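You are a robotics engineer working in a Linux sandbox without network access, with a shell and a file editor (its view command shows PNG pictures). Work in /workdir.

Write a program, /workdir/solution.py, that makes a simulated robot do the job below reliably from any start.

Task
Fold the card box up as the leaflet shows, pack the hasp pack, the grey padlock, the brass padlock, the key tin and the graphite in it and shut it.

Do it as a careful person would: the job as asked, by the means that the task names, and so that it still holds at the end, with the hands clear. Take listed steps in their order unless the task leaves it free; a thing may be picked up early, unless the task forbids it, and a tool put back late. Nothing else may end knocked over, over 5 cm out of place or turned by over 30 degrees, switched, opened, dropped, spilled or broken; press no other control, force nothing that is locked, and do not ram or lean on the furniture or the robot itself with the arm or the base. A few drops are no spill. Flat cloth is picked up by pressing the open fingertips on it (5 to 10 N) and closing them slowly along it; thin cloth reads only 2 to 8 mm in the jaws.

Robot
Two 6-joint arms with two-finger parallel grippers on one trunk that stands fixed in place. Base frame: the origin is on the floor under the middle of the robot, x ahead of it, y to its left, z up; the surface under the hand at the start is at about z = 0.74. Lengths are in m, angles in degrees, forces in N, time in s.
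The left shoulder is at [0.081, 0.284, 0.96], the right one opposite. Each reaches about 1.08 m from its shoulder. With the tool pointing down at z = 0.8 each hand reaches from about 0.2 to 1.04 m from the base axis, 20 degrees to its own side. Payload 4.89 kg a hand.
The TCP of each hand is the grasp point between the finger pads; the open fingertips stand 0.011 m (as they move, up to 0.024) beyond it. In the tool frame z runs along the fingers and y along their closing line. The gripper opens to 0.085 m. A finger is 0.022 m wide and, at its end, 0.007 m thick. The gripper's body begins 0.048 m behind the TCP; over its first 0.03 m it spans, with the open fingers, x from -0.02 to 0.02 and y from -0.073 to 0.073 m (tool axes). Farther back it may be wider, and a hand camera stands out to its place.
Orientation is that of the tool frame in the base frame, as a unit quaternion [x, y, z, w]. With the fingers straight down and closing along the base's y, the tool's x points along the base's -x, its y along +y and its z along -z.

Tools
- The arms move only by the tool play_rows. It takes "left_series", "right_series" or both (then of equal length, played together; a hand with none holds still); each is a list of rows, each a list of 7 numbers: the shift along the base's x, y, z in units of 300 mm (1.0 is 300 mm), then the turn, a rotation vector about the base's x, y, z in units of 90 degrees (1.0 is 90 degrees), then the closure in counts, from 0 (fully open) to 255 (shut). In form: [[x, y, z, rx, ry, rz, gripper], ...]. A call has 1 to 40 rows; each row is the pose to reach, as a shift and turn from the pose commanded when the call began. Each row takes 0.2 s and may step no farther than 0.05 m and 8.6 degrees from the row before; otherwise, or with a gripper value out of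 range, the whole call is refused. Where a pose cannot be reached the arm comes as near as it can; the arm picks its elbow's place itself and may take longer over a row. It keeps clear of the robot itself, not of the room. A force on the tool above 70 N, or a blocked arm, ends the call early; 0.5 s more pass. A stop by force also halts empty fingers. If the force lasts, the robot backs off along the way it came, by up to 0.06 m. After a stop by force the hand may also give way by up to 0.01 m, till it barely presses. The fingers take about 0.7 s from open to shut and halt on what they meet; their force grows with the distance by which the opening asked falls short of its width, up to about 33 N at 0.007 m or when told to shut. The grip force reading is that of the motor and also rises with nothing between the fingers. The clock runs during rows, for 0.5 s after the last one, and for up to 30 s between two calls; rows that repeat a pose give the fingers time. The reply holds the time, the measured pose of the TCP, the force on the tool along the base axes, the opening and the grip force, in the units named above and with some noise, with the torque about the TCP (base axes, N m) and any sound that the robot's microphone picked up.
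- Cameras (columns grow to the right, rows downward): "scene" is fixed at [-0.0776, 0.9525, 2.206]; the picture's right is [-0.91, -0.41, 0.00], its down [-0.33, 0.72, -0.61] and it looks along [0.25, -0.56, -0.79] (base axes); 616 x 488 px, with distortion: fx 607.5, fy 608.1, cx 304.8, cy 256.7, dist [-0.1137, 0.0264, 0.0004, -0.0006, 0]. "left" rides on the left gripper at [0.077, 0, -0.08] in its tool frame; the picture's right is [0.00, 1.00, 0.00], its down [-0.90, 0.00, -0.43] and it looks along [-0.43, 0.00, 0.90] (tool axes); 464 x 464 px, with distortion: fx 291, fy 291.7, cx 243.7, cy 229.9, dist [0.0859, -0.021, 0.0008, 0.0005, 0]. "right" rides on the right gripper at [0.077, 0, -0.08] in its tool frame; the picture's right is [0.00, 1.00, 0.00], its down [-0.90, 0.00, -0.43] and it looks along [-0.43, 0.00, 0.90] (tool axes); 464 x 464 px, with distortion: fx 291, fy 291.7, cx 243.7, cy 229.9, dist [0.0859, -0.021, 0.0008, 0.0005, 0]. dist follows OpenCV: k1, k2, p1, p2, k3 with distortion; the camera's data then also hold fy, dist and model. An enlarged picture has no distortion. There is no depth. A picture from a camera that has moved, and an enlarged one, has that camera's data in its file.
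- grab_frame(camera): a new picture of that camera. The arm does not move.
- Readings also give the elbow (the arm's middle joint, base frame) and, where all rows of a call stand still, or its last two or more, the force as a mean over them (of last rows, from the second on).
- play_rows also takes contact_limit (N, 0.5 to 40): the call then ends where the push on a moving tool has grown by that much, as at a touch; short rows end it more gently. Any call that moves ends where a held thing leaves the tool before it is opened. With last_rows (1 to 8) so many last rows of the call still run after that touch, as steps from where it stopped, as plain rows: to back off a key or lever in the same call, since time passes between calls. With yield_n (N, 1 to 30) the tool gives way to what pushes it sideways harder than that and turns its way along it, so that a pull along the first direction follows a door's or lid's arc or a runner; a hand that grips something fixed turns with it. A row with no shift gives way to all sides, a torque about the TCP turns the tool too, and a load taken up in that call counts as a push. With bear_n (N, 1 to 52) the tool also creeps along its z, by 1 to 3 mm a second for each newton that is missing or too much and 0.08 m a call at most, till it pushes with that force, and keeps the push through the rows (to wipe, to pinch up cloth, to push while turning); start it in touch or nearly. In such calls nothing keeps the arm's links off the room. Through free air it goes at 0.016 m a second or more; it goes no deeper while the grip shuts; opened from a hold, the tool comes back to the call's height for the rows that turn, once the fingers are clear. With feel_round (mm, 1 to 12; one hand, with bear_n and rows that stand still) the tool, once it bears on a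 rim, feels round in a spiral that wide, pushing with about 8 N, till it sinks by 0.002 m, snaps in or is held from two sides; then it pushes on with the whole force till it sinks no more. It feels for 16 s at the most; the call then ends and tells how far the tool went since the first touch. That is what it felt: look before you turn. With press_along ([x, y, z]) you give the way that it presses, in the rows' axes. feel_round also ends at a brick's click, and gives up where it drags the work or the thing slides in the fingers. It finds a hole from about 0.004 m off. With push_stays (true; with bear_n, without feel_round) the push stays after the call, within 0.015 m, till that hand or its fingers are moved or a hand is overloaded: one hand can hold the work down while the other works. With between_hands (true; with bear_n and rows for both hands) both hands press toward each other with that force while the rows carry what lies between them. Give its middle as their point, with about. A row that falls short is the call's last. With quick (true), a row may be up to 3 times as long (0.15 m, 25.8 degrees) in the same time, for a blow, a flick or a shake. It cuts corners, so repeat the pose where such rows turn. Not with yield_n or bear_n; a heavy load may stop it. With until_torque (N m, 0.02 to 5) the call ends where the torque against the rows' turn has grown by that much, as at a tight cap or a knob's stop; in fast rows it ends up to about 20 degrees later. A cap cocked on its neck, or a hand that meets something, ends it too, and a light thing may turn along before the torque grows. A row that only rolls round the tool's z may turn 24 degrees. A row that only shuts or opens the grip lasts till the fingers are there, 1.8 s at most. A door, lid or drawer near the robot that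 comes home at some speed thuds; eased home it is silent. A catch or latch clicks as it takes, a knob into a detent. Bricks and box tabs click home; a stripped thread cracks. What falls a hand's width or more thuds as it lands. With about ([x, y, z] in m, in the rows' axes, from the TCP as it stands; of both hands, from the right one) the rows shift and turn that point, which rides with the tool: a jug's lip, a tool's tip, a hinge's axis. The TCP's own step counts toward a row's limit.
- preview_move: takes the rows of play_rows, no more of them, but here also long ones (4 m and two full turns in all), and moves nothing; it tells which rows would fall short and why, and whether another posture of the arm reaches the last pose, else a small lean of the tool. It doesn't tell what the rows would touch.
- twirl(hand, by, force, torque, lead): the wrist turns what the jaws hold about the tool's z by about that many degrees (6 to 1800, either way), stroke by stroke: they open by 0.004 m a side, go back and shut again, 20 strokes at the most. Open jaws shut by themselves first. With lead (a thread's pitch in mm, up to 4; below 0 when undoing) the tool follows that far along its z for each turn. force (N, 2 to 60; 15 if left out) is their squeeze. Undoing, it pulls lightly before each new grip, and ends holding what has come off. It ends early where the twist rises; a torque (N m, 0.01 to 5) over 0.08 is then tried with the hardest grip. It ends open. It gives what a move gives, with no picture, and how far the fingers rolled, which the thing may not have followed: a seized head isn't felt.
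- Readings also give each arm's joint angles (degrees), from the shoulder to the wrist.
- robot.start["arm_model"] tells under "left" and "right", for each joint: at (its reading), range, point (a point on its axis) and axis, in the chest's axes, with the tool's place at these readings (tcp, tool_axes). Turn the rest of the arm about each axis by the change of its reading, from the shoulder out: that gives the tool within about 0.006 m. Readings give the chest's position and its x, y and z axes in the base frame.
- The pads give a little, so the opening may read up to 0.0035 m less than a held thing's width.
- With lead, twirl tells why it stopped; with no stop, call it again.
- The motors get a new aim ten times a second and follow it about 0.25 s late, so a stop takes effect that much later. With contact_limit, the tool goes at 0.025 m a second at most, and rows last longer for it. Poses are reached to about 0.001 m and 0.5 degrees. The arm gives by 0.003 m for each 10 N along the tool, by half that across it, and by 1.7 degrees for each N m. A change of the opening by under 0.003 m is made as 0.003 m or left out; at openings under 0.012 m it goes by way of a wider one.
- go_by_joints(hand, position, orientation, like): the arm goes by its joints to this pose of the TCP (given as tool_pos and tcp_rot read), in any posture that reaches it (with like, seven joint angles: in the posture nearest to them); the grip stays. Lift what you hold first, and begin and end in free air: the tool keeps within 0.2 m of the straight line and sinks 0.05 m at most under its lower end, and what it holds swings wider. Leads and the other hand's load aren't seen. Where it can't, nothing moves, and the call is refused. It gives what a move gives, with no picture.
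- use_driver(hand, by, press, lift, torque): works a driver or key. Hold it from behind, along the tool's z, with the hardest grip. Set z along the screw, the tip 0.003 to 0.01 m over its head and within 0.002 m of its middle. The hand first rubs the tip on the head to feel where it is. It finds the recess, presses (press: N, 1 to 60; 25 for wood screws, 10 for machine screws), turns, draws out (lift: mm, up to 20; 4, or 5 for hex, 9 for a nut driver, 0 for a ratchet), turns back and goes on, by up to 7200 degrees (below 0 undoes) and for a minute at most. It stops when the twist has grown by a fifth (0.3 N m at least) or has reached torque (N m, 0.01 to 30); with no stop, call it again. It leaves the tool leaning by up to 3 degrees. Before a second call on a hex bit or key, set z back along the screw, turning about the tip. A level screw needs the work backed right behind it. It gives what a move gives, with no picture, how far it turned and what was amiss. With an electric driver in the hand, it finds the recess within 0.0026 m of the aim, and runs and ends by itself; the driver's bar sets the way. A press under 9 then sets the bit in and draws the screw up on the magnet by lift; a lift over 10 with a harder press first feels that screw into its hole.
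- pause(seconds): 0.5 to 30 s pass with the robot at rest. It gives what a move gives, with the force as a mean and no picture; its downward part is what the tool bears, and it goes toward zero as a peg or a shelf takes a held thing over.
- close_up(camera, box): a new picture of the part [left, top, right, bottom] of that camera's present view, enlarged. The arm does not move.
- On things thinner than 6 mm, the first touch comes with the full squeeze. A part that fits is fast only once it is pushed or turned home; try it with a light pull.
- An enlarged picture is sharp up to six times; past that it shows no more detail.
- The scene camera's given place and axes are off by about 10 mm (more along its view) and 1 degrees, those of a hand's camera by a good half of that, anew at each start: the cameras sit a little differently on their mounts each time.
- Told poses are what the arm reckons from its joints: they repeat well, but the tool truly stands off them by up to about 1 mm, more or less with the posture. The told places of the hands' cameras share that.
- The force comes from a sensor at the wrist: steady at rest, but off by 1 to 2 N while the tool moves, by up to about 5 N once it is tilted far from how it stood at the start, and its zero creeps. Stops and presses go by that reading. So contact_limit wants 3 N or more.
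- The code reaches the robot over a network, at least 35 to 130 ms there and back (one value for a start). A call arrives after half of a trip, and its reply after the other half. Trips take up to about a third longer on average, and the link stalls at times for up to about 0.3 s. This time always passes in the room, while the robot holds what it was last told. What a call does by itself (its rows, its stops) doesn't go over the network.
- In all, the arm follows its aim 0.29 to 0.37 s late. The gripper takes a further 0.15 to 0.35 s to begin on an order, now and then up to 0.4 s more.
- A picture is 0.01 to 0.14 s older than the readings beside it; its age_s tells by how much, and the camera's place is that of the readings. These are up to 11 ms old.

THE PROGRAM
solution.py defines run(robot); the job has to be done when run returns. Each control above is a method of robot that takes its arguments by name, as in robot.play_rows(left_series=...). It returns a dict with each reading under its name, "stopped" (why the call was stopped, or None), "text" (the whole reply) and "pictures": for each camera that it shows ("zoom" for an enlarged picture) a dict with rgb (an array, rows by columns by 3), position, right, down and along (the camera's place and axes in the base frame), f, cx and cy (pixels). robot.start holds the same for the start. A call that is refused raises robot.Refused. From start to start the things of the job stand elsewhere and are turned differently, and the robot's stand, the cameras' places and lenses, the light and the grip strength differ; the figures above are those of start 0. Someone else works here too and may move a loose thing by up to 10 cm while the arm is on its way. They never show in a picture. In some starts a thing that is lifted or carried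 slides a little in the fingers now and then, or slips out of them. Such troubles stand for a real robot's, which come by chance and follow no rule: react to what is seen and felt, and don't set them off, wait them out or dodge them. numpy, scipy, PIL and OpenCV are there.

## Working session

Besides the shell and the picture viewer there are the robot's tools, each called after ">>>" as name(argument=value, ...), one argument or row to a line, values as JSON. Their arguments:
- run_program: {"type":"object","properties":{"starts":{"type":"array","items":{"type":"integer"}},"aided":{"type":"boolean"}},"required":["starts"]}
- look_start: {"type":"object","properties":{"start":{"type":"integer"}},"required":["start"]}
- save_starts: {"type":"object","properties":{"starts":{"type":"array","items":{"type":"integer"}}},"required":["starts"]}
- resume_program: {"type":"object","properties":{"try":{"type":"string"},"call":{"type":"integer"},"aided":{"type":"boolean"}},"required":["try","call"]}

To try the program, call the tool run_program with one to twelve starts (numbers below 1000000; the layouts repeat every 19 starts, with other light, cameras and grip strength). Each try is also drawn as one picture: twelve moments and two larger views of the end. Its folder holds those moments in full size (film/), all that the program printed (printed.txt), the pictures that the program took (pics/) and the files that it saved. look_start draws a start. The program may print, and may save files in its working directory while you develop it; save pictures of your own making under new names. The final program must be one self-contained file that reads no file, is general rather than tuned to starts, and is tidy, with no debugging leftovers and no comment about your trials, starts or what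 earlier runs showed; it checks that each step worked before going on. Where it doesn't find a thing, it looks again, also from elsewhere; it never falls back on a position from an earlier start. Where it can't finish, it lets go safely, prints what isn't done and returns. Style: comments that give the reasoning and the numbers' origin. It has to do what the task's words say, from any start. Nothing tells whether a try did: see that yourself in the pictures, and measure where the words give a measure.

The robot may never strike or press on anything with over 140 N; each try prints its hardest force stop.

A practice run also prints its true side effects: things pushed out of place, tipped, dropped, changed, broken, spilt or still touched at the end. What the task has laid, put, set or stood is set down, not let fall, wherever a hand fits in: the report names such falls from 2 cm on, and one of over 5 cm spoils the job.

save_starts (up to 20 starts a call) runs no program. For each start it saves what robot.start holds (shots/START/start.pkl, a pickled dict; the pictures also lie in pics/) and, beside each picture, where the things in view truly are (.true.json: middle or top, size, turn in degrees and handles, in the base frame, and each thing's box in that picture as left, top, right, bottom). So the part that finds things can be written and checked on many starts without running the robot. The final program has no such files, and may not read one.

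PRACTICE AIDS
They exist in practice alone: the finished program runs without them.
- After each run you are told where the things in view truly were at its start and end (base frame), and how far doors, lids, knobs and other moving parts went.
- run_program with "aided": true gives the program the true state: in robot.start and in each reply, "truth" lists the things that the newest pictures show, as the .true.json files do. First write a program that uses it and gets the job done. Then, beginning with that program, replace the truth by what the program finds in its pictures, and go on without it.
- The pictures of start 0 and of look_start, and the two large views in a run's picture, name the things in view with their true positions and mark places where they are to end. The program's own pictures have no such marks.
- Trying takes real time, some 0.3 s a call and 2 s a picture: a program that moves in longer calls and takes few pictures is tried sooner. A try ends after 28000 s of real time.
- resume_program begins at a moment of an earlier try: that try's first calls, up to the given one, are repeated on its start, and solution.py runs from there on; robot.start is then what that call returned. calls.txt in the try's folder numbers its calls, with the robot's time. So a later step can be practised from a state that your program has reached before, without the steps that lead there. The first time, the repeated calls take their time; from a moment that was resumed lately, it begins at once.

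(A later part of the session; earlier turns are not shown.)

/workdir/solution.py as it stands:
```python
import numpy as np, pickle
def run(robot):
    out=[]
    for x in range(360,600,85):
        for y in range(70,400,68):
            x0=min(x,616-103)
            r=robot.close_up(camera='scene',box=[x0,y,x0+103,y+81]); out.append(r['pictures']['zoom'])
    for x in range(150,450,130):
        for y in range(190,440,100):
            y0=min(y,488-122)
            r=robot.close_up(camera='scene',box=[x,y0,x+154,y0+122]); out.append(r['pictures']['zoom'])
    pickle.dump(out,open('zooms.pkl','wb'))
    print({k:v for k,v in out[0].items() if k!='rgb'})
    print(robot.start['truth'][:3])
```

>>> run_program(
  starts=[2],
  aided=true,
)

```text
start 2: the program ran to its end; ended at 1 s after 24 calls; force stops 0; side effects: none; picture: runs/003_start2/film.png
truly, at the start (base frame, m): card box middle [0.448, -0.11, 0.741], turned -151.0 degrees; hasp pack middle [0.643, 0.223, 0.76], turned -151.0 degrees; card box inside top [0.449, -0.112, 0.743], turned -151.0 degrees; grey padlock middle [0.534, 0.261, 0.76], turned -151.0 degrees; brass padlock middle [0.61, 0.304, 0.759], turned -151.0 degrees; key tin middle [0.568, 0.144, 0.76], turned -151.0 degrees; graphite middle [0.669, 0.157, 0.76], turned -151.0 degrees; shed set board middle [0.604, 0.215, 0.745], turned -151.0 degrees; box leaflet middle [0.803, -0.197, 0.873], turned -86.0 degrees; card box left back ear middle [0.613, -0.148, 0.741], turned to 0.0 degrees (shut 90.0, open 0.0); card box left side middle [0.558, -0.049, 0.741], turned to 0.0 degrees (shut 90.0, open 0.0); card box back wall middle [0.503, -0.21, 0.741], turned to -0.0 degrees (shut 90.0, open 0.0); card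 box left lid wing middle [0.659, -0.251, 0.741], turned to 0.0 degrees (shut 90.0, open 0.0); card box lid middle [0.556, -0.305, 0.741], turned to 0.0 degrees (shut 90.0, open 0.0); card box left front ear middle [0.502, 0.051, 0.741], turned to -0.0 degrees (shut 90.0, open 0.0); card box front wall middle [0.392, -0.011, 0.741], turned to -0.0 degrees (shut 90.0, open 0.0)
truly, at the end (base frame, m): card box middle [0.448, -0.11, 0.741], turned -151.0 degrees; hasp pack middle [0.643, 0.223, 0.76], turned -151.0 degrees; card box inside top [0.449, -0.112, 0.743], turned -151.0 degrees; grey padlock middle [0.534, 0.261, 0.76], turned -151.0 degrees; brass padlock middle [0.61, 0.304, 0.759], turned -151.0 degrees; key tin middle [0.568, 0.144, 0.76], turned -151.0 degrees; graphite middle [0.669, 0.157, 0.76], turned -151.0 degrees; shed set board middle [0.604, 0.215, 0.745], turned -151.0 degrees; box leaflet middle [0.803, -0.197, 0.873], turned -86.0 degrees; card box left back ear middle [0.613, -0.148, 0.741], turned to 0.0 degrees (shut 90.0, open 0.0); card box left side middle [0.558, -0.049, 0.741], turned to 0.0 degrees (shut 90.0, open 0.0); card box back wall middle [0.503, -0.21, 0.741], turned to -0.0 degrees (shut 90.0, open 0.0); card box left lid wing middle [0.659, -0.251, 0.741], turned to 0.0 degrees (shut 90.0, open 0.0); card box lid middle [0.556, -0.305, 0.741], turned to 0.0 degrees (shut 90.0, open 0.0); card box left front ear middle [0.502, 0.051, 0.741], turned to -0.0 degrees (shut 90.0, open 0.0); card box front wall middle [0.392, -0.011, 0.741], turned to -0.0 degrees (shut 90.0, open 0.0)
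truly, parts that move: card box left back ear turns from 90 (shut) to 0 (open) degrees: 0 at the start, 0 to 0 on the way, 0 at the end; card box left side turns from 90 (shut) to 0 (open) degrees: 0 at the start, 0 to 0 on the way, 0 at the end; card box back wall turns from 90 (shut) to 0 (open) degrees: -0 at the start, -0 to -0 on the way, -0 at the end; card box left lid wing turns from 90 (shut) to 0 (open) degrees: 0 at the start, 0 to 0 on the way, 0 at the end; card box lid turns from 90 (shut) to 0 (open) degrees: 0 at the start, 0 to 0 on the way, 0 at the end; card box left front ear turns from 90 (shut) to 0 (open) degrees: -0 at the start, -0 to -0 on the way, -0 at the end; card box front wall turns from 90 (shut) to 0 (open) degrees: -0 at the start, -0 to -0 on the way, -0 at the end
{'position': array([ 0.3078, -0.716 ,  1.5659]), 'right': array([ 0.9567, -0.291 ,  0.    ]), 'down': array([-0.2249, -0.7394, -0.6346]), 'along': array([ 0.1846,  0.6071, -0.7728]), 'f': 3525.5, 'cx': -321.1, 'cy': 1103.5, 'age_s': 0.091}
[{'name': 'card box', 'centre': [0.448, -0.11, 0.741], 'size': [0.203, 0.178, 0.003], 'yaw': -151.0, 'tilt': 0, 'foot_top_z': [0.74, 0.743]}, {'name': 'hasp pack', 'centre': [0.643, 0.223, 0.76], 'size': [0.092, 0.038, 0.018], 'yaw': -151.0, 'tilt': 0, 'foot_top_z': [0.751, 0.769]}, {'name': 'card box inside', 'top': [0.449, -0.112, 0.743], 'size': [0.176, 0.141], 'yaw': -151.0}]
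```

```bash
cd /workdir; cat > tools/cam.py <<'EOF'
import numpy as np, cv2
def project(p,P):
    d=P-np.asarray(p['position'])
    x=d@np.asarray(p['right']);y=d@np.asarray(p['down']);z=d@np.asarray(p['along'])
    z=np.where(z>1e-4,z,np.nan)
    x=x/z;y=y/z
    if p.get('dist') is not None:
        k1,k2,p1,p2,k3=p['dist'];r2=x*x+y*y;s=1+k1*r2+k2*r2*r2+k3*r2**3
        x,y=x*s+2*p1*x*y+p2*(r2+2*x*x),y*s+p1*(r2+2*y*y)+2*p2*x*y
        x=np.where(r2<1.6,x,np.nan)
    return np.stack([x*p['f']+p['cx'],y*p.get('fy',p['f'])+p['cy']],-1)
def ortho(pics,o,u,v,W,H):
    g=np.stack(np.meshgrid(np.arange(W),np.arange(H)),-1).astype(np.float32)
    P=o+g[...,:1]*u+g[...,1:]*v
    out=np.zeros((H,W,3),np.uint8)
    for p in pics:
        uv=np.nan_to_num(project(p,P),nan=-10).astype(np.float32)
        h,w=p['rgb'].shape[:2]
        ok=(uv[...,0]>=0)&(uv[...,1]>=0)&(uv[...,0]<=w-1)&(uv[...,1]<=h-1)
        im=cv2.remap(p['rgb'],uv[...,0],uv[...,1],cv2.INTER_LINEAR)
        out[ok]=im[ok]
    return out
EOF
python3 -c "
import sys; sys.path.insert(0,'tools')
from cam import *
import pickle
from PIL import Image
z=pickle.load(open('runs/003_start2/zooms.pkl','rb'))
a=np.radians(-86); u=np.array([np.cos(a),np.sin(a),0]); n=np.array([-np.sin(a),np.cos(a),0])
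t=np.radians(28); v=-(n*np.sin(t)+np.array([0,0,np.cos(t)]))
c=np.array([.803,-.197,.873])-n*0.025
s=.0003
Image.fromarray(ortho(z[:15],c-u*.23-v*.17,u*s,v*s,1500,1150)).save('v/leaf.png')
a=np.radians(29); X=np.array([np.cos(a),np.sin(a),0]); Y=np.array([-np.sin(a),np.cos(a),0])
s=.0004
Image.fromarray(ortho(z[15:],np.array([.448,-.11,.743])+Y*.24+X*.2,-Y*s,-X*s,1600,1000)).save('v/blank.png')
"
```

```text
(no output)
```

View /workdir/v/leaf.png

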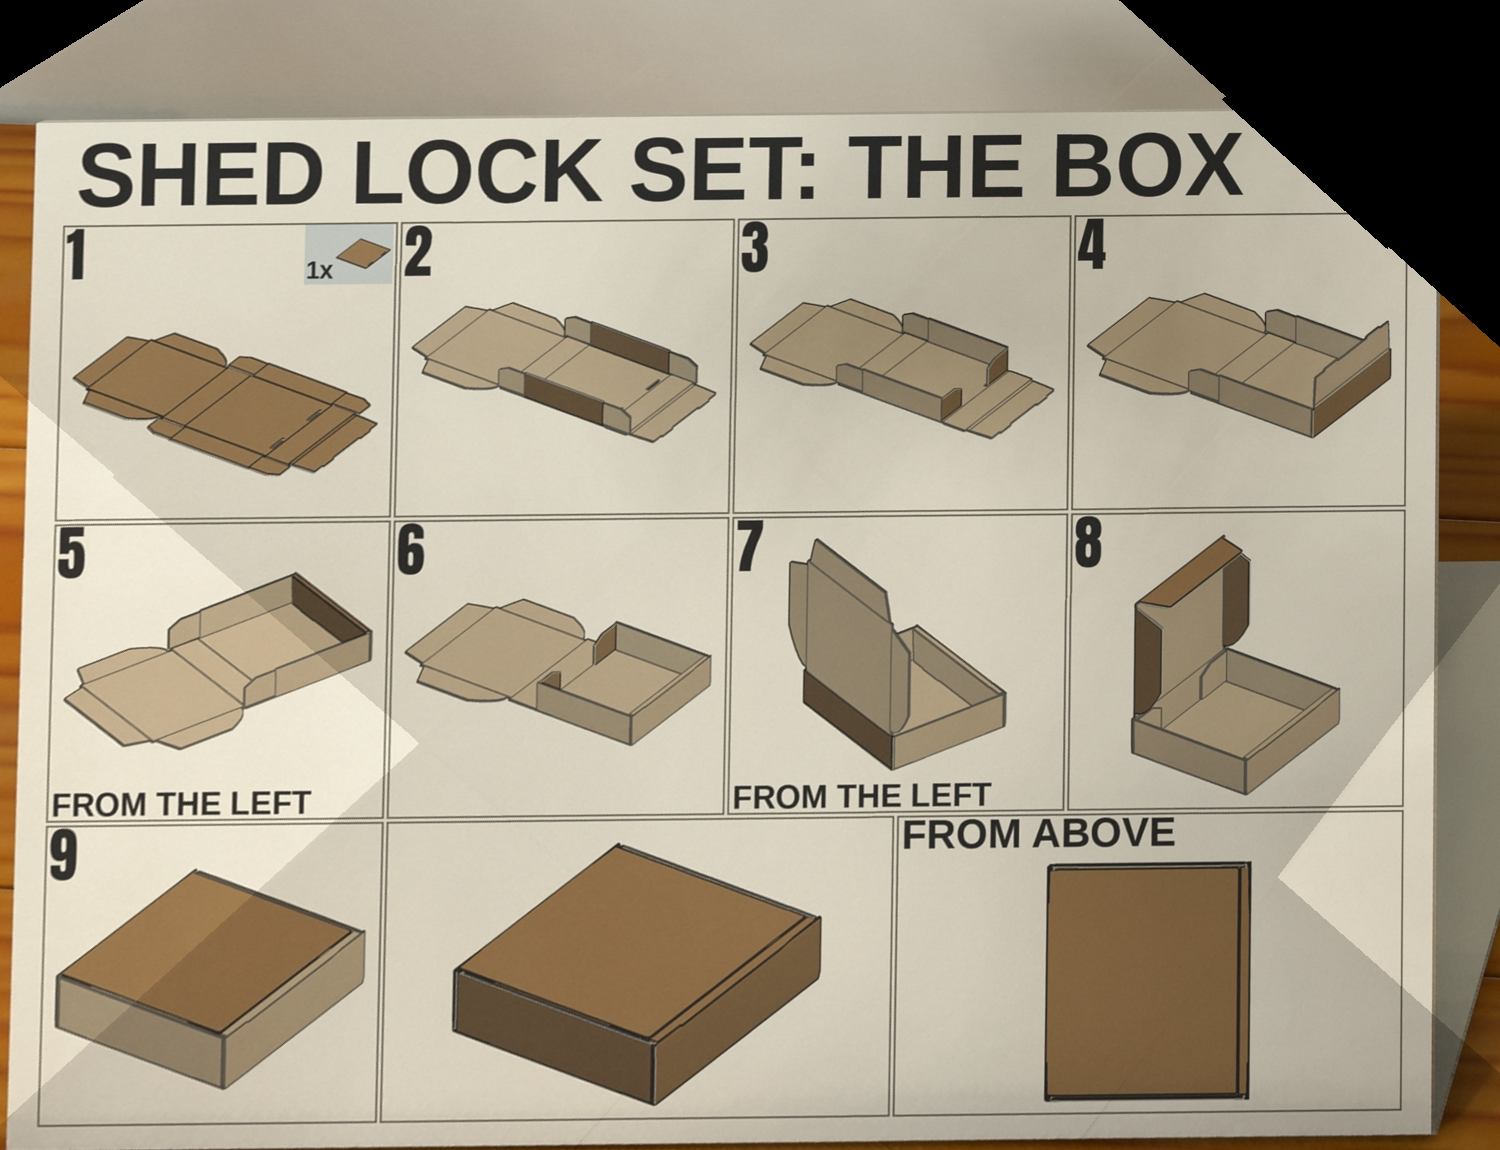

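View /workdir/v/blank.png

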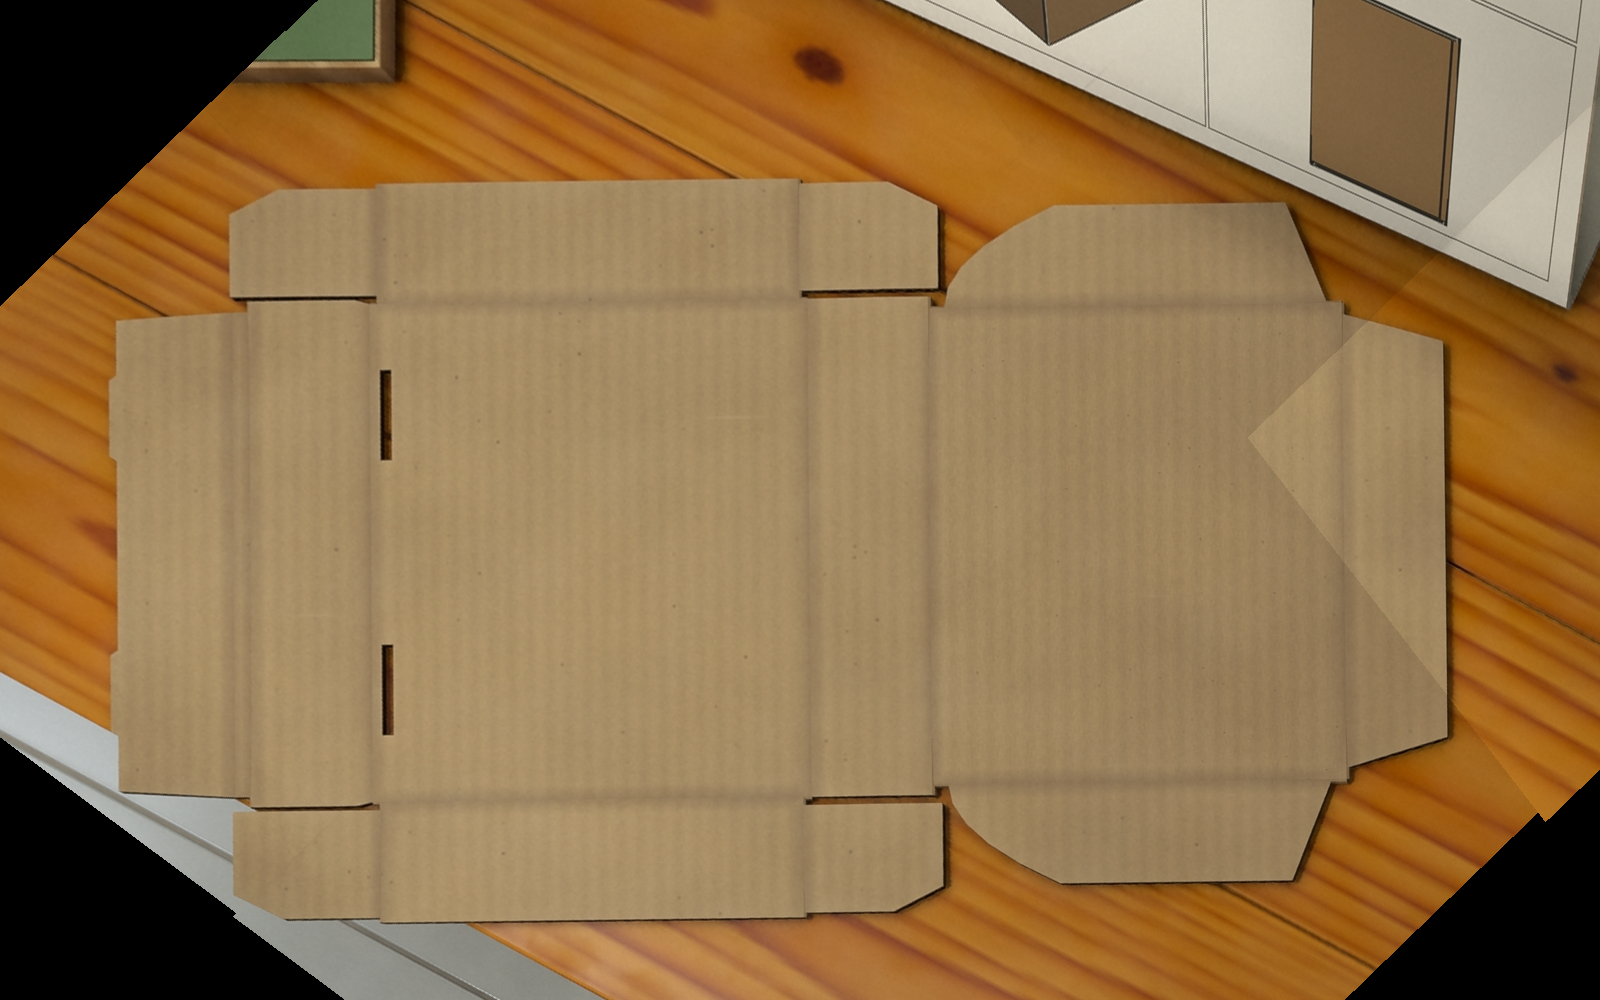

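```bash
cd /workdir; mkdir -p src
cat > src/lib0.py <<'EOF'
import numpy as np, pickle, cv2
from scipy.spatial.transform import Rotation as Rot, Slerp
np.set_printoptions(precision=1,suppress=True,linewidth=200)
Z=np.array([0,0,1.])
def unit(v):
    v=np.asarray(v,float); return v/np.linalg.norm(v)
def frame(z,x):
    z=unit(z); x=np.asarray(x,float); x=unit(x-z*(x@z)); return Rot.from_matrix(np.column_stack([x,np.cross(z,x),z]))
class Rig:
    def __init__(s,robot):
        s.r=robot; s.last=robot.start; s.n=0
        s.p={};s.R={};s.g={}
        for h in('left','right'):
            s.sync(h); gap=s.last[h+'_finger_gap']; s.g[h]=0 if gap>.083 else 255 if gap<.005 else 255*(1-gap/.085)
    def sync(s,h):
        s.p[h]=np.array(s.last[h+'_tool_pos']); s.R[h]=Rot.from_quat(s.last[h+'_tcp_rot'])
    def F(s,h): return np.array(s.last[h+'_contact_force'])
    def pos(s,h): return np.array(s.last[h+'_tool_pos'])
    def rows(s,h,poses):
        return [[*map(float,(p-s.p[h])/.3),*map(float,(R*s.R[h].inv()).as_rotvec()/(np.pi/2)),int(round(g))] for p,R,g in poses]
    def play(s,paths,**kw):
        n=len(next(iter(paths.values())))
        for i in range(0,n,40):
            a={h+'_series':s.rows(h,P[i:i+40]) for h,P in paths.items()}
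            s.last=s.r.play_rows(**a,**kw); s.n+=1
            for h,P in paths.items():
                s.p[h],s.R[h],s.g[h]=P[i:i+40][-1]
            if s.last['stopped']:
                for h in paths: s.sync(h)
                return s.last['stopped']
    def line(s,a,b,step=.045,turn=8):
        (p0,R0,g0),(p1,R1,g1)=a,b
        w=(R1*R0.inv()).as_rotvec()
        n=max(1,int(np.ceil(max(np.linalg.norm(p1-p0)/step,np.degrees(np.linalg.norm(w))/turn))))
        return [(p0+(p1-p0)*t,Rot.from_rotvec(w*t)*R0,g1) for t in np.arange(1,n+1)/n]
    def path(s,h,way,step=.045):
        cur=(s.p[h],s.R[h],s.g[h]); out=[]
        for w in way:
            w=tuple(w)+(None,)*(3-len(w))
            nxt=tuple(c if x is None else x for c,x in zip(cur,w))
            out+=s.line(cur,nxt,step); cur=nxt
        return out
    def go(s,step=.045,hold=0,**kw):
        paths={h:s.path(h,kw.pop(h),step) for h in('left','right') if h in kw}
        n=max(map(len,paths.values()))+hold
        return s.play({h:P+[P[-1]]*(n-len(P)) for h,P in paths.items()},**kw)
EOF
cat > src/e1.py <<'EOF'
import time
def run(robot):
    g=Rig(robot)
    T={t['name']:t for t in robot.start['truth']}
    c=np.array(T['card box']['centre']); c[2]=.74
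    a=np.radians(T['card box']['yaw']+180); X=np.array([np.cos(a),np.sin(a),0]); Y=np.cross(Z,X)
    B=lambda x,y,z: c+(X*x+Y*y+Z*z)/1000
    def show(tag):
        r=robot.grab_frame(camera='scene')
        print(tag,{t['name'][9:]:t.get('now',t.get('centre')) for t in r['truth'] if t['name'].startswith('card')})
    RL=frame(-Z,Y); RR=frame(-Z,-X)
    t=time.time()
    g.go(left=[(B(20,50,150),RL,255)],right=[(B(-165,-20,150),RR,255)])
    print(time.time()-t,g.last['text'],g.last.keys(),g.last.get('pictures',{}).keys())
    g.go(left=[(B(20,50,40),)],right=[(B(-165,-20,40),)])
    g.go(left=[(B(20,50,15),)],contact_limit=8,step=.004)
    print(g.last['text'])
    g.go(right=[(B(-165,-20,15),)],contact_limit=3,step=.003)
    print(g.last['text'])
    z=(g.pos('right')[2]-.74)*1000+1
    g.go(right=[(B(-165,-20,z),)])
    print(g.F('right'),g.F('left'),g.pos('right'))
    show('a')
    g.go(right=[(B(-150,-20,z),)],contact_limit=4,step=.002)
    print(g.last['text'])
    x=(g.pos('right')-c)@X*1000
    print('x',x)
    r=-x-11-101.3
    for th in [10,20,40,60,80]:
        t=np.radians(th)
        g.go(right=[(B(-101.3-11-(r-.5)*np.cos(t)-1.5*np.sin(t),-20,z+r*np.sin(t)*.9),)],step=.003,hold=2)
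        print(th,g.F('right'),g.F('left'))
        show(th)
    g.go(right=[(B(-170,-20,70),)])
    show('free')
EOF
cat src/lib0.py src/e1.py > solution.py; sed -i 's/precision=1/precision=3/' solution.py
```

```text
(no output)
```

>>> run_program(
  starts=[8],
  aided=true,
)

```text
start 8: the program ran to its end; ended at 24 s after 19 calls; force stops 0; side effects: kit box is still touched; picture: runs/004_start8/film.png
truly, at the start (base frame, m): card box middle [0.492, -0.162, 0.741], turned 179.0 degrees; hasp pack middle [0.557, 0.122, 0.76], turned 105.0 degrees; card box inside top [0.492, -0.164, 0.743], turned 179.0 degrees; grey padlock middle [0.62, 0.22, 0.76], turned 105.0 degrees; brass padlock middle [0.645, 0.135, 0.759], turned 105.0 degrees; key tin middle [0.499, 0.213, 0.76], turned 105.0 degrees; graphite middle [0.488, 0.112, 0.76], turned 105.0 degrees; card box left back ear middle [0.616, -0.278, 0.741], turned to 0.0 degrees (shut 90.0, open 0.0); card box left lid wing middle [0.604, -0.39, 0.741], turned to 0.0 degrees (shut 90.0, open 0.0); card box left side middle [0.619, -0.165, 0.741], turned to 0.0 degrees (shut 90.0, open 0.0); card box back wall middle [0.49, -0.276, 0.741], turned to -0.0 degrees (shut 90.0, open 0.0); card box lid middle [0.488, -0.385, 0.741], turned to 0.0 degrees (shut 90.0, open 0.0); box leaflet middle [0.919, -0.169, 0.873], turned -108.0 degrees; card box left front ear middle [0.621, -0.05, 0.741], turned to -0.0 degrees (shut 90.0, open 0.0); shed set board middle [0.559, 0.162, 0.745], turned 105.0 degrees; card box lid flap middle [0.486, -0.489, 0.741], turned to 0.0 degrees (shut 90.0, open 0.0)
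truly, at the end (base frame, m): card box middle [0.493, -0.162, 0.741], turned 179.0 degrees; hasp pack middle [0.557, 0.122, 0.76], turned 105.0 degrees; card box inside top [0.492, -0.164, 0.743], turned 179.0 degrees; grey padlock middle [0.62, 0.22, 0.76], turned 105.0 degrees; brass padlock middle [0.645, 0.135, 0.759], turned 105.0 degrees; key tin middle [0.499, 0.213, 0.76], turned 105.0 degrees; graphite middle [0.488, 0.112, 0.76], turned 105.0 degrees; card box front wall middle [0.495, -0.049, 0.742], turned to 0.0 degrees (shut 90.0, open 0.0); card box right side middle [0.366, -0.16, 0.742], turned to 0.0 degrees (shut 90.0, open 0.0); card box wall top middle [0.495, -0.021, 0.742], turned to 0.0 degrees (shut 90.0, open 0.0); card box left side middle [0.619, -0.165, 0.741], turned to -0.0 degrees (shut 90.0, open 0.0); card box inner wall middle [0.496, 0.007, 0.742], turned to 0.0 degrees (shut 90.0, open 0.0); card box right back ear middle [0.364, -0.273, 0.742], turned to 0.0 degrees (shut 90.0, open 0.0); card box left front ear middle [0.621, -0.05, 0.742], turned to 0.0 degrees (shut 90.0, open 0.0); card box right front ear middle [0.369, -0.045, 0.742], turned to 0.0 degrees (shut 90.0, open 0.0); card box back wall middle [0.49, -0.276, 0.741], turned to -0.0 degrees (shut 90.0, open 0.0)
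truly, parts that move: card box left back ear turns from 90 (shut) to 0 (open) degrees: 0 at the start, 0 to 0 on the way, 0 at the end; card box left lid wing turns from 90 (shut) to 0 (open) degrees: 0 at the start, 0 to 0 on the way, 0 at the end; card box left side turns from 90 (shut) to 0 (open) degrees: 0 at the start, 0 to 0 on the way, -0 at the end; card box back wall turns from 90 (shut) to 0 (open) degrees: -0 at the start, -0 to -0 on the way, -0 at the end; card box lid turns from 90 (shut) to 0 (open) degrees: 0 at the start, 0 to 0 on the way, 0 at the end; card box left front ear turns from 90 (shut) to 0 (open) degrees: -0 at the start, -0 to -0 on the way, 0 at the end; card box lid flap turns from 90 (shut) to 0 (open) degrees: 0 at the start, 0 to 0 on the way, 0 at the end; card box right side turns from 90 (shut) to 0 (open) degrees: 0 at the start, 0 to 0 on the way, 0 at the end
0.767]
left_tcp_rot: [0.713, 0.701, -0.001, -0.001]
left_contact_force: [-0.7, -0.1, -0.1]
left_moment: [0.03, -0.08, 0.0]
left_finger_gap: 0.0
left_gripper_force: 30.1
left_joint angles: [38.5, 43.4, 0.0, 88.0, 131.4, 90.0, -52.5]
left_elbow: [0.2839, 0.2327, 1.2689]
right_tool_pos: [0.3296, -0.1795, 0.7561]
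right_tcp_rot: [0.01, 1.0, 0.001, 0.0]
right_contact_force: [-1.1, 0.4, 0.2]
right_moment: [-0.06, -0.01, 0.01]
right_finger_gap: 0.0
right_gripper_force: 29.9
right_joint angles: [19.9, 15.3, 0.0, 146.4, 161.7, 89.9, 21.0]
right_elbow: [0.1629, -0.375, 1.3699]
right joints allow a turn about the tool's z of: [150.0, -190.0]
chest position: [-0.0001, 0.0001, 0.96]
chest axes: [[1.0, 0.0, 0.0], [0.0, 1.0, 0.0], [0.0, 0.0, 1.0]]
stopped in row 4 (right hand): the force on the tool changed by as much as was asked; the commanded pose now lies on the row's line, as far along as the tool got
x -162.06984858074546
10 [-4.   0.2 -2.9] [-0.4  0.   0. ]
10 {'': [0.492, -0.162, 0.742], 'inside': None, 'right side': -0.0, 'front wall': -0.0, 'wall top': 0.0, 'right back ear': -0.0, 'left side': -0.0, 'inner wall': 0.0, 'left front ear': -0.0, 'back wall': -0.0, 'left back ear': 0.0}
20 [ 0.7  0.  -0.5] [-0.8 -0.5  0. ]
20 {'': [0.492, -0.162, 0.742], 'inside': None, 'right side': -0.0, 'front wall': -0.0, 'wall top': 0.0, 'right back ear': -0.0, 'left side': -0.0, 'inner wall': 0.0, 'left front ear': 0.0, 'back wall': -0.0, 'left back ear': 0.0}
40 [ 0.   0.1 -0.6] [-0.6 -0.3  0.3]
40 {'': [0.492, -0.162, 0.742], 'inside': None, 'right side': -0.0, 'front wall': -0.0, 'wall top': 0.0, 'right back ear': -0.0, 'left side': -0.0, 'inner wall': 0.0, 'left front ear': 0.0, 'right front ear': 0.0, 'back wall': -0.0}
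60 [0.1 0.4 0. ] [-0.6 -0.4 -0.2]
60 {'': [0.492, -0.162, 0.742], 'inside': None, 'right side': -0.0, 'front wall': -0.0, 'wall top': 0.0, 'right back ear': -0.0, 'left side': -0.0, 'inner wall': 0.0, 'left front ear': 0.0, 'right front ear': 0.0, 'back wall': -0.0}
80 [ 0.   0.  -0.3] [-0.5 -0.1  0.4]
80 {'': [0.492, -0.162, 0.742], 'inside': None, 'right side': -0.0, 'front wall': -0.0, 'wall top': 0.0, 'right back ear': -0.0, 'left side': -0.0, 'inner wall': 0.0, 'left front ear': 0.0, 'right front ear': 0.0, 'back wall': -0.0}
free {'': [0.493, -0.162, 0.741], 'inside': None, 'front wall': 0.0, 'right side': 0.0, 'wall top': 0.0, 'left side': -0.0, 'inner wall': 0.0, 'right back ear': 0.0, 'left front ear': 0.0, 'back wall': -0.0, 'left back ear': 0.0}
```

```bash
cd /workdir; grep -v -E "joint|elbow|chest" runs/004_start8/printed.txt | head -60 | cut -c1-600; cat runs/004_start8/calls.txt
```

```text
2.4064645767211914 clock: 3.2
left_tool_pos: [0.513, -0.1127, 0.8899]
left_tcp_rot: [0.714, 0.7, -0.001, 0.0]
left_contact_force: [0.0, -0.1, -0.4]
left_moment: [0.01, 0.01, 0.01]
left_finger_gap: 0.0
left_gripper_force: 29.2
right_tool_pos: [0.3267, -0.1795, 0.8898]
right_tcp_rot: [0.01, 1.0, 0.001, 0.0]
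right_contact_force: [0.4, -0.5, 0.3]
right_moment: [0.07, 0.04, 0.0]
right_finger_gap: 0.0
right_gripper_force: 30.2
clock: 6.5
left_tool_pos: [0.5131, -0.1121, 0.7669]
left_tcp_rot: [0.713, 0.701, 0.0, 0.0]
left_contact_force: [-0.1, -0.5, 0.7]
left_moment: [0.02, -0.08, 0.02]
left_finger_gap: 0.0
left_gripper_force: 29.9
right_tool_pos: [0.3263, -0.1798, 0.7803]
right_tcp_rot: [0.01, 1.0, 0.001, 0.0]
right_contact_force: [0.5, 0.3, 0.1]
right_moment: [-0.06, 0.06, 0.01]
right_finger_gap: 0.0
right_gripper_force: 30.1
stopped in row 7 (left hand): the force on the tool changed by as much as was asked; the commanded pose now lies on the row's line, as far along as the tool got
clock: 9.1
left_tool_pos: [0.513, -0.1121, 0.767]
left_tcp_rot: [0.713, 0.701, 0.0, 0.0]
left_contact_force: [-0.8, -0.3, 0.3]
left_moment: [0.01, -0.07, 0.01]
left_finger_gap: 0.0
left_gripper_force: 29.8
right_tool_pos: [0.3262, -0.1796, 0.755]
right_tcp_rot: [0.01, 1.0, 0.001, 0.0]
right_contact_force: [0.5, 0.1, 0.2]
right_moment: [-0.02, 0.05, 0.02]
right_finger_gap: 0.0
right_gripper_force: 30.1
[0.2 0.4 0.1] [-0.6 -0.5  0. ] [ 0.326 -0.18   0.756]
a {'': [0.492, -0.162, 0.742], 'inside': None, 'right side': -0.0, 'front wall': 0.0, 'wall top': -0.0, 'right back ear': 0.0, 'left side': 0.0, 'inner wall': -0.0, 'left front ear': 0.0, 'back wall': -0.0, 'left back ear': 0.0}
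clock: 11.5
left_tool_pos: [0.513, -0.1121, 0.767]
left_tcp_rot: [0.713, 0.701, -0.001, -0.001]
left_contact_force: [-0.7, -0.1, -0.1]
left_moment: [0.03, -0.08, 0.0]
left_finger_gap: 0.0
left_gripper_force: 30.1
right_tool_pos: [0.3296, -0.1795, 0.7561]
right_tcp_rot: [0.01, 1.0, 0.001, 0.0]
right_contact_force: [-1.1, 0.4, 0.2]
right_moment: [-0.06, -0.01, 0.01]
right_finger_gap: 0.0
right_gripper_force: 29.9
stopped in row 4 (right hand): the force on the tool changed by as much as was asked; the commanded pose now lies on the row's line, as far along as the tool got
x -162.06984858074546
10 [-4.   0.2 -2.9] [-0.4  0.   0. ]
10 {'': [0.492, -0.162, 0.742], 'inside': None, 'right side': -0.0, 'front wall': -0.0, 'wall top': 0.0, 'right back ear': -0.0, 'left side': -0.0, 'inner wall': 0.0, 'left front ear': -0.0, 'back wall': -0.0, 'left back ear': 0.0}
20 [ 0.7  0.  -0.5] [-0.8 -0.5  0. ]
1 3.2 s play_rows
2 4.6 s play_rows
3 6.5 s play_rows
4 9.1 s play_rows
5 10.0 s play_rows
6 10.1 s grab_frame
7 11.5 s play_rows
8 13.3 s play_rows
9 13.4 s grab_frame
10 15.1 s play_rows
11 15.2 s grab_frame
12 17.6 s play_rows
13 17.7 s grab_frame
14 20.1 s play_rows
15 20.2 s grab_frame
16 22.5 s play_rows
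17 22.6 s grab_frame
18 23.8 s play_rows
19 23.9 s grab_frame
```

View /workdir/runs/004_start8/film.png

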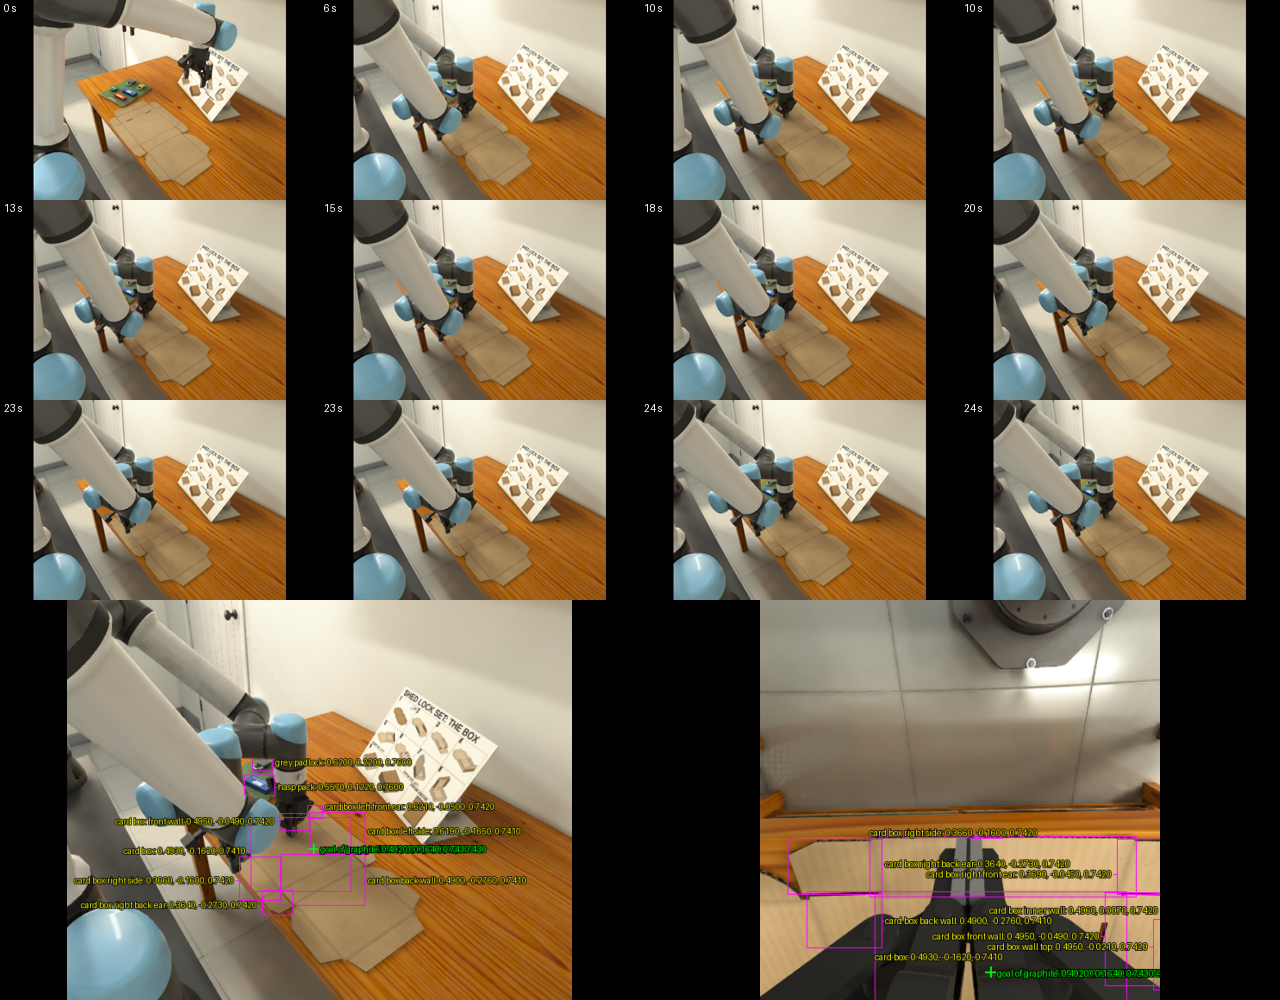

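```bash
cd /workdir; grep dict_keys runs/004_start8/printed.txt | cut -c1-700; ls runs/004_start8/pics | grep png | tr '\n' ' '
cat > src/dev0.py <<'EOF'
LOG=open('log.txt','w')
def log(*a): print(*a,file=LOG,flush=True)
class Dev:
    def __init__(s,robot,c=None,yaw=None):
        s.r=robot; s.g=Rig(robot)
        if c is None:
            T={t['name']:t for t in robot.start['truth']}
            c=T['card box']['centre']; yaw=T['card box']['yaw']+180
        s.c=np.array([c[0],c[1],.74]); a=np.radians(yaw); s.X=np.array([np.cos(a),np.sin(a),0]); s.Y=np.cross(Z,s.X); s.M=np.array([s.X,s.Y,Z])
    def B(s,x,y,z): return s.c+np.array([x,y,z])@s.M/1000
    def V(s,*v): return np.array(v,float)@s.M
    def R(s,z,x): return frame(s.V(*z),s.V(*x))
    def tip(s,p,R,g=None,L=24): return (s.B(*p)-R.apply(Z)*L/1000,R,g)
    def show(s,tag,cams=('scene','left','right')):
        d={}
        for c in cams:
            r=s.r.grab_frame(camera=c)
            for t in r['truth']:
                if t['name'].startswith('card') and 'inside' not in t['name']:
                    n=''.join(w[0] for w in t['name'][9:].split()) if t['name']!='card box lid' else 'lid'
                    d[n]=t['now'] if 'now' in t else (np.round(s.M@(np.array(t['centre'])-s.c)*1000).tolist(),t['yaw'],t['tilt'])
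        g=s.g
        log(tag,'FL',np.round(s.M@g.F('left'),1),'FR',np.round(s.M@g.F('right'),1),' '.join(f'{k}={v}' for k,v in d.items() if k=='' or abs(v)>0.5), g.last['stopped'] or '')
        return d
EOF
cat > src/e1.py <<'EOF'
def run(robot):
    d=Dev(robot); g=d.g
    RL=d.R((0,0,-1),(0,1,0)); RR=d.R((0,0,-1),(-1,0,0))
    g.go(left=[d.tip((50,50,120),RL,255)],right=[d.tip((-168,-20,120),RR,255)])
    g.go(left=[d.tip((50,50,8),RL)],right=[d.tip((-168,-20,8),RR)])
    g.go(left=[d.tip((50,50,-2),RL)],right=[d.tip((-168,-20,.7),RR)],step=.004,hold=2)
    d.show('pressed')
    g.go(right=[d.tip((-155,-20,.7),RR)],contact_limit=3,step=.002)
    x=(g.pos('right')-d.c)@d.X*1000
    log('x',x,g.last['stopped'])
    r=-x-11-101.3
    for th in [0,5,10,20,40,60,80]:
        t=np.radians(th)
        g.go(right=[d.tip((-101.3-11-(r-.8)*np.cos(t)-1.5*np.sin(t),-20,.7+r*np.sin(t)*(1 if th<30 else .8)),RR)],step=.002,hold=2)
        d.show(th,('scene',))
    g.go(right=[d.tip((-170,-20,50),RR)],hold=3)
    d.show('free')
    robot.pause(seconds=10)
    d.show('free')
EOF
cat src/lib0.py src/dev0.py src/e1.py > solution.py
```

```text
chest axes: [[1.0, -0.0001, 0.0], [0.0001, 1.0, 0.0], [0.0, 0.0, 1.0]] dict_keys(['stopped', 'text', 'clock', 'left_tool_pos', 'left_tcp_rot', 'left_contact_force', 'left_moment', 'left_finger_gap', 'left_gripper_force', 'left_joint angles', 'left_elbow', 'right_tool_pos', 'right_tcp_rot', 'right_contact_force', 'right_moment', 'right_finger_gap', 'right_gripper_force', 'right_joint angles', 'right_elbow', "left joints allow a turn about the tool's z of", "right joints allow a turn about the tool's z of", 'chest position', 'chest axes', 'truth', 'pictures']) dict_keys([])
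000_left.png 000_right.png 000_scene.png 007_scene.png 010_scene.png 012_scene.png 014_scene.png 016_scene.png 018_scene.png 020_scene.png 
```

>>> run_program(
  starts=[8],
  aided=true,
)

```text
start 8: the program ran to its end; ended at 37 s after 29 calls; force stops 0; side effects: kit box is still touched; picture: runs/005_start8/film.png
truly, at the start (base frame, m): card box middle [0.492, -0.162, 0.741], turned 179.0 degrees; hasp pack middle [0.557, 0.122, 0.76], turned 105.0 degrees; card box inside top [0.492, -0.164, 0.743], turned 179.0 degrees; grey padlock middle [0.62, 0.22, 0.76], turned 105.0 degrees; brass padlock middle [0.645, 0.135, 0.759], turned 105.0 degrees; key tin middle [0.499, 0.213, 0.76], turned 105.0 degrees; graphite middle [0.488, 0.112, 0.76], turned 105.0 degrees; card box left back ear middle [0.616, -0.278, 0.741], turned to 0.0 degrees (shut 90.0, open 0.0); card box left lid wing middle [0.604, -0.39, 0.741], turned to 0.0 degrees (shut 90.0, open 0.0); card box left side middle [0.619, -0.165, 0.741], turned to 0.0 degrees (shut 90.0, open 0.0); card box back wall middle [0.49, -0.276, 0.741], turned to -0.0 degrees (shut 90.0, open 0.0); card box lid middle [0.488, -0.385, 0.741], turned to 0.0 degrees (shut 90.0, open 0.0); box leaflet middle [0.919, -0.169, 0.873], turned -108.0 degrees; card box left front ear middle [0.621, -0.05, 0.741], turned to -0.0 degrees (shut 90.0, open 0.0); shed set board middle [0.559, 0.162, 0.745], turned 105.0 degrees; card box lid flap middle [0.486, -0.489, 0.741], turned to 0.0 degrees (shut 90.0, open 0.0)
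truly, at the end (base frame, m): card box middle [0.494, -0.163, 0.742], turned 179.0 degrees; hasp pack middle [0.557, 0.122, 0.76], turned 105.0 degrees; card box inside top [0.494, -0.164, 0.743], turned 179.0 degrees; grey padlock middle [0.62, 0.22, 0.76], turned 105.0 degrees; brass padlock middle [0.645, 0.135, 0.759], turned 105.0 degrees; card box front wall middle [0.496, -0.049, 0.742], turned to 0.0 degrees (shut 90.0, open 0.0); card box right side middle [0.368, -0.161, 0.742], turned to 0.0 degrees (shut 90.0, open 0.0); card box left side middle [0.62, -0.165, 0.742], turned to 0.0 degrees (shut 90.0, open 0.0); card box left front ear middle [0.622, -0.05, 0.742], turned to 0.0 degrees (shut 90.0, open 0.0); card box wall top middle [0.497, -0.021, 0.742], turned to -0.0 degrees (shut 90.0, open 0.0); card box right back ear middle [0.366, -0.274, 0.742], turned to 0.0 degrees (shut 90.0, open 0.0); card box inner wall middle [0.497, 0.006, 0.742], turned to -0.0 degrees (shut 90.0, open 0.0); card box right front ear middle [0.37, -0.046, 0.742], turned to 0.0 degrees (shut 90.0, open 0.0); card box back wall middle [0.492, -0.276, 0.741], turned to -0.0 degrees (shut 90.0, open 0.0); card box left back ear middle [0.618, -0.278, 0.742], turned to 0.0 degrees (shut 90.0, open 0.0); card box right lid wing middle [0.374, -0.386, 0.742], turned to 0.0 degrees (shut 90.0, open 0.0)
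truly, parts that move: card box left back ear turns from 90 (shut) to 0 (open) degrees: 0 at the start, 0 to 0 on the way, 0 at the end; card box left lid wing turns from 90 (shut) to 0 (open) degrees: 0 at the start, 0 to 0 on the way, 0 at the end; card box left side turns from 90 (shut) to 0 (open) degrees: 0 at the start, 0 to 0 on the way, 0 at the end; card box back wall turns from 90 (shut) to 0 (open) degrees: -0 at the start, -0 to -0 on the way, -0 at the end; card box lid turns from 90 (shut) to 0 (open) degrees: 0 at the start, 0 to 0 on the way, 0 at the end; card box left front ear turns from 90 (shut) to 0 (open) degrees: -0 at the start, -0 to -0 on the way, 0 at the end; card box lid flap turns from 90 (shut) to 0 (open) degrees: 0 at the start, 0 to 0 on the way, 0 at the end; card box right side turns from 90 (shut) to 0 (open) degrees: 0 at the start, 0 to 0 on the way, 0 at the end
```

```bash
cd /workdir; cat $(ls -d runs/*/ | tail -1)log.txt
```

```text
pressed FL [-1.9  1.6 10. ] FR [0.2 0.1 0.8] =([0.0, 0.0, 1.0], 179.0, 0) 
x -159.27376551559507 stopped in row 7 (right hand): the force on the tool changed by as much as was asked; the commanded pose now lies on the row's line, as far along as the tool got
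0 FL [0.4 0.  0.2] FR [ 0.3 -0.5  0.2] =([2.0, -1.0, 1.0], 179.0, 0) 
5 FL [ 0.1 -0.2 -0.1] FR [-0.1 -0.   0. ] =([2.0, -1.0, 2.0], 179.0, 0) 
10 FL [ 0.1 -0.1  0.4] FR [ 0.4  0.  -0.6] =([2.0, -1.0, 2.0], 179.0, 0) 
20 FL [-0.2 -0.2  0.2] FR [-0.1 -0.  -0.3] =([2.0, -1.0, 2.0], 179.0, 0) 
40 FL [-0.2 -0.2  0.2] FR [-0.1 -0.2  0.1] =([2.0, -1.0, 2.0], 179.0, 0) 
60 FL [ 0.  -0.6  0. ] FR [ 0.2 -0.1 -0.1] =([2.0, -1.0, 2.0], 179.0, 0) 
80 FL [-0.1 -0.2  0. ] FR [ 0.2 -0.3  0.1] =([2.0, -1.0, 2.0], 179.0, 0) 
free FL [ 0.1 -0.2 -0.1] FR [0.6 0.3 0.1] =([2.0, -1.0, 2.0], 179.0, 0) 
free FL [ 0.1 -0.2 -0.1] FR [0.6 0.3 0.1] =([2.0, -1.0, 2.0], 179.0, 0) 
```

```bash
cd /workdir; cat > src/e1.py <<'EOF'
def run(robot):
    d=Dev(robot); g=d.g
    RL=d.R((0,0,-1),(0,1,0)); RR=d.R((0,0,-1),(-1,0,0))
    g.go(left=[d.tip((50,50,120),RL,255)],right=[d.tip((-168,-20,120),RR,255)])
    g.go(left=[d.tip((50,50,5),RL)],right=[d.tip((-168,-20,8),RR)])
    g.go(left=[d.tip((50,50,5),RL)],hold=4,bear_n=20,push_stays=True)
    log(g.last['text'][-400:])
    g.go(right=[d.tip((-168,-20,.7),RR)],step=.004,hold=2)
    d.show('pressed')
    g.go(right=[d.tip((-155,-20,.7),RR)],contact_limit=3,step=.002)
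    x=(g.pos('right')-d.c)@d.X*1000
    log('x',x,g.last['stopped'])
    r=-x-11-101.3
    for th in [0,5,10,20,40,60,80]:
        t=np.radians(th)
        g.go(right=[d.tip((-101.3-11-(r-.8)*np.cos(t)-1.5*np.sin(t),-20,.7+r*np.sin(t)*(1 if th<30 else .8)),RR)],step=.002,hold=2)
        d.show(th,('scene',))
    g.go(right=[d.tip((-170,-20,50),RR)],hold=3)
    d.show('free')
    robot.pause(seconds=10)
    d.show('free')
EOF
cat src/lib0.py src/dev0.py src/e1.py > solution.py
```

```text
(no output)
```

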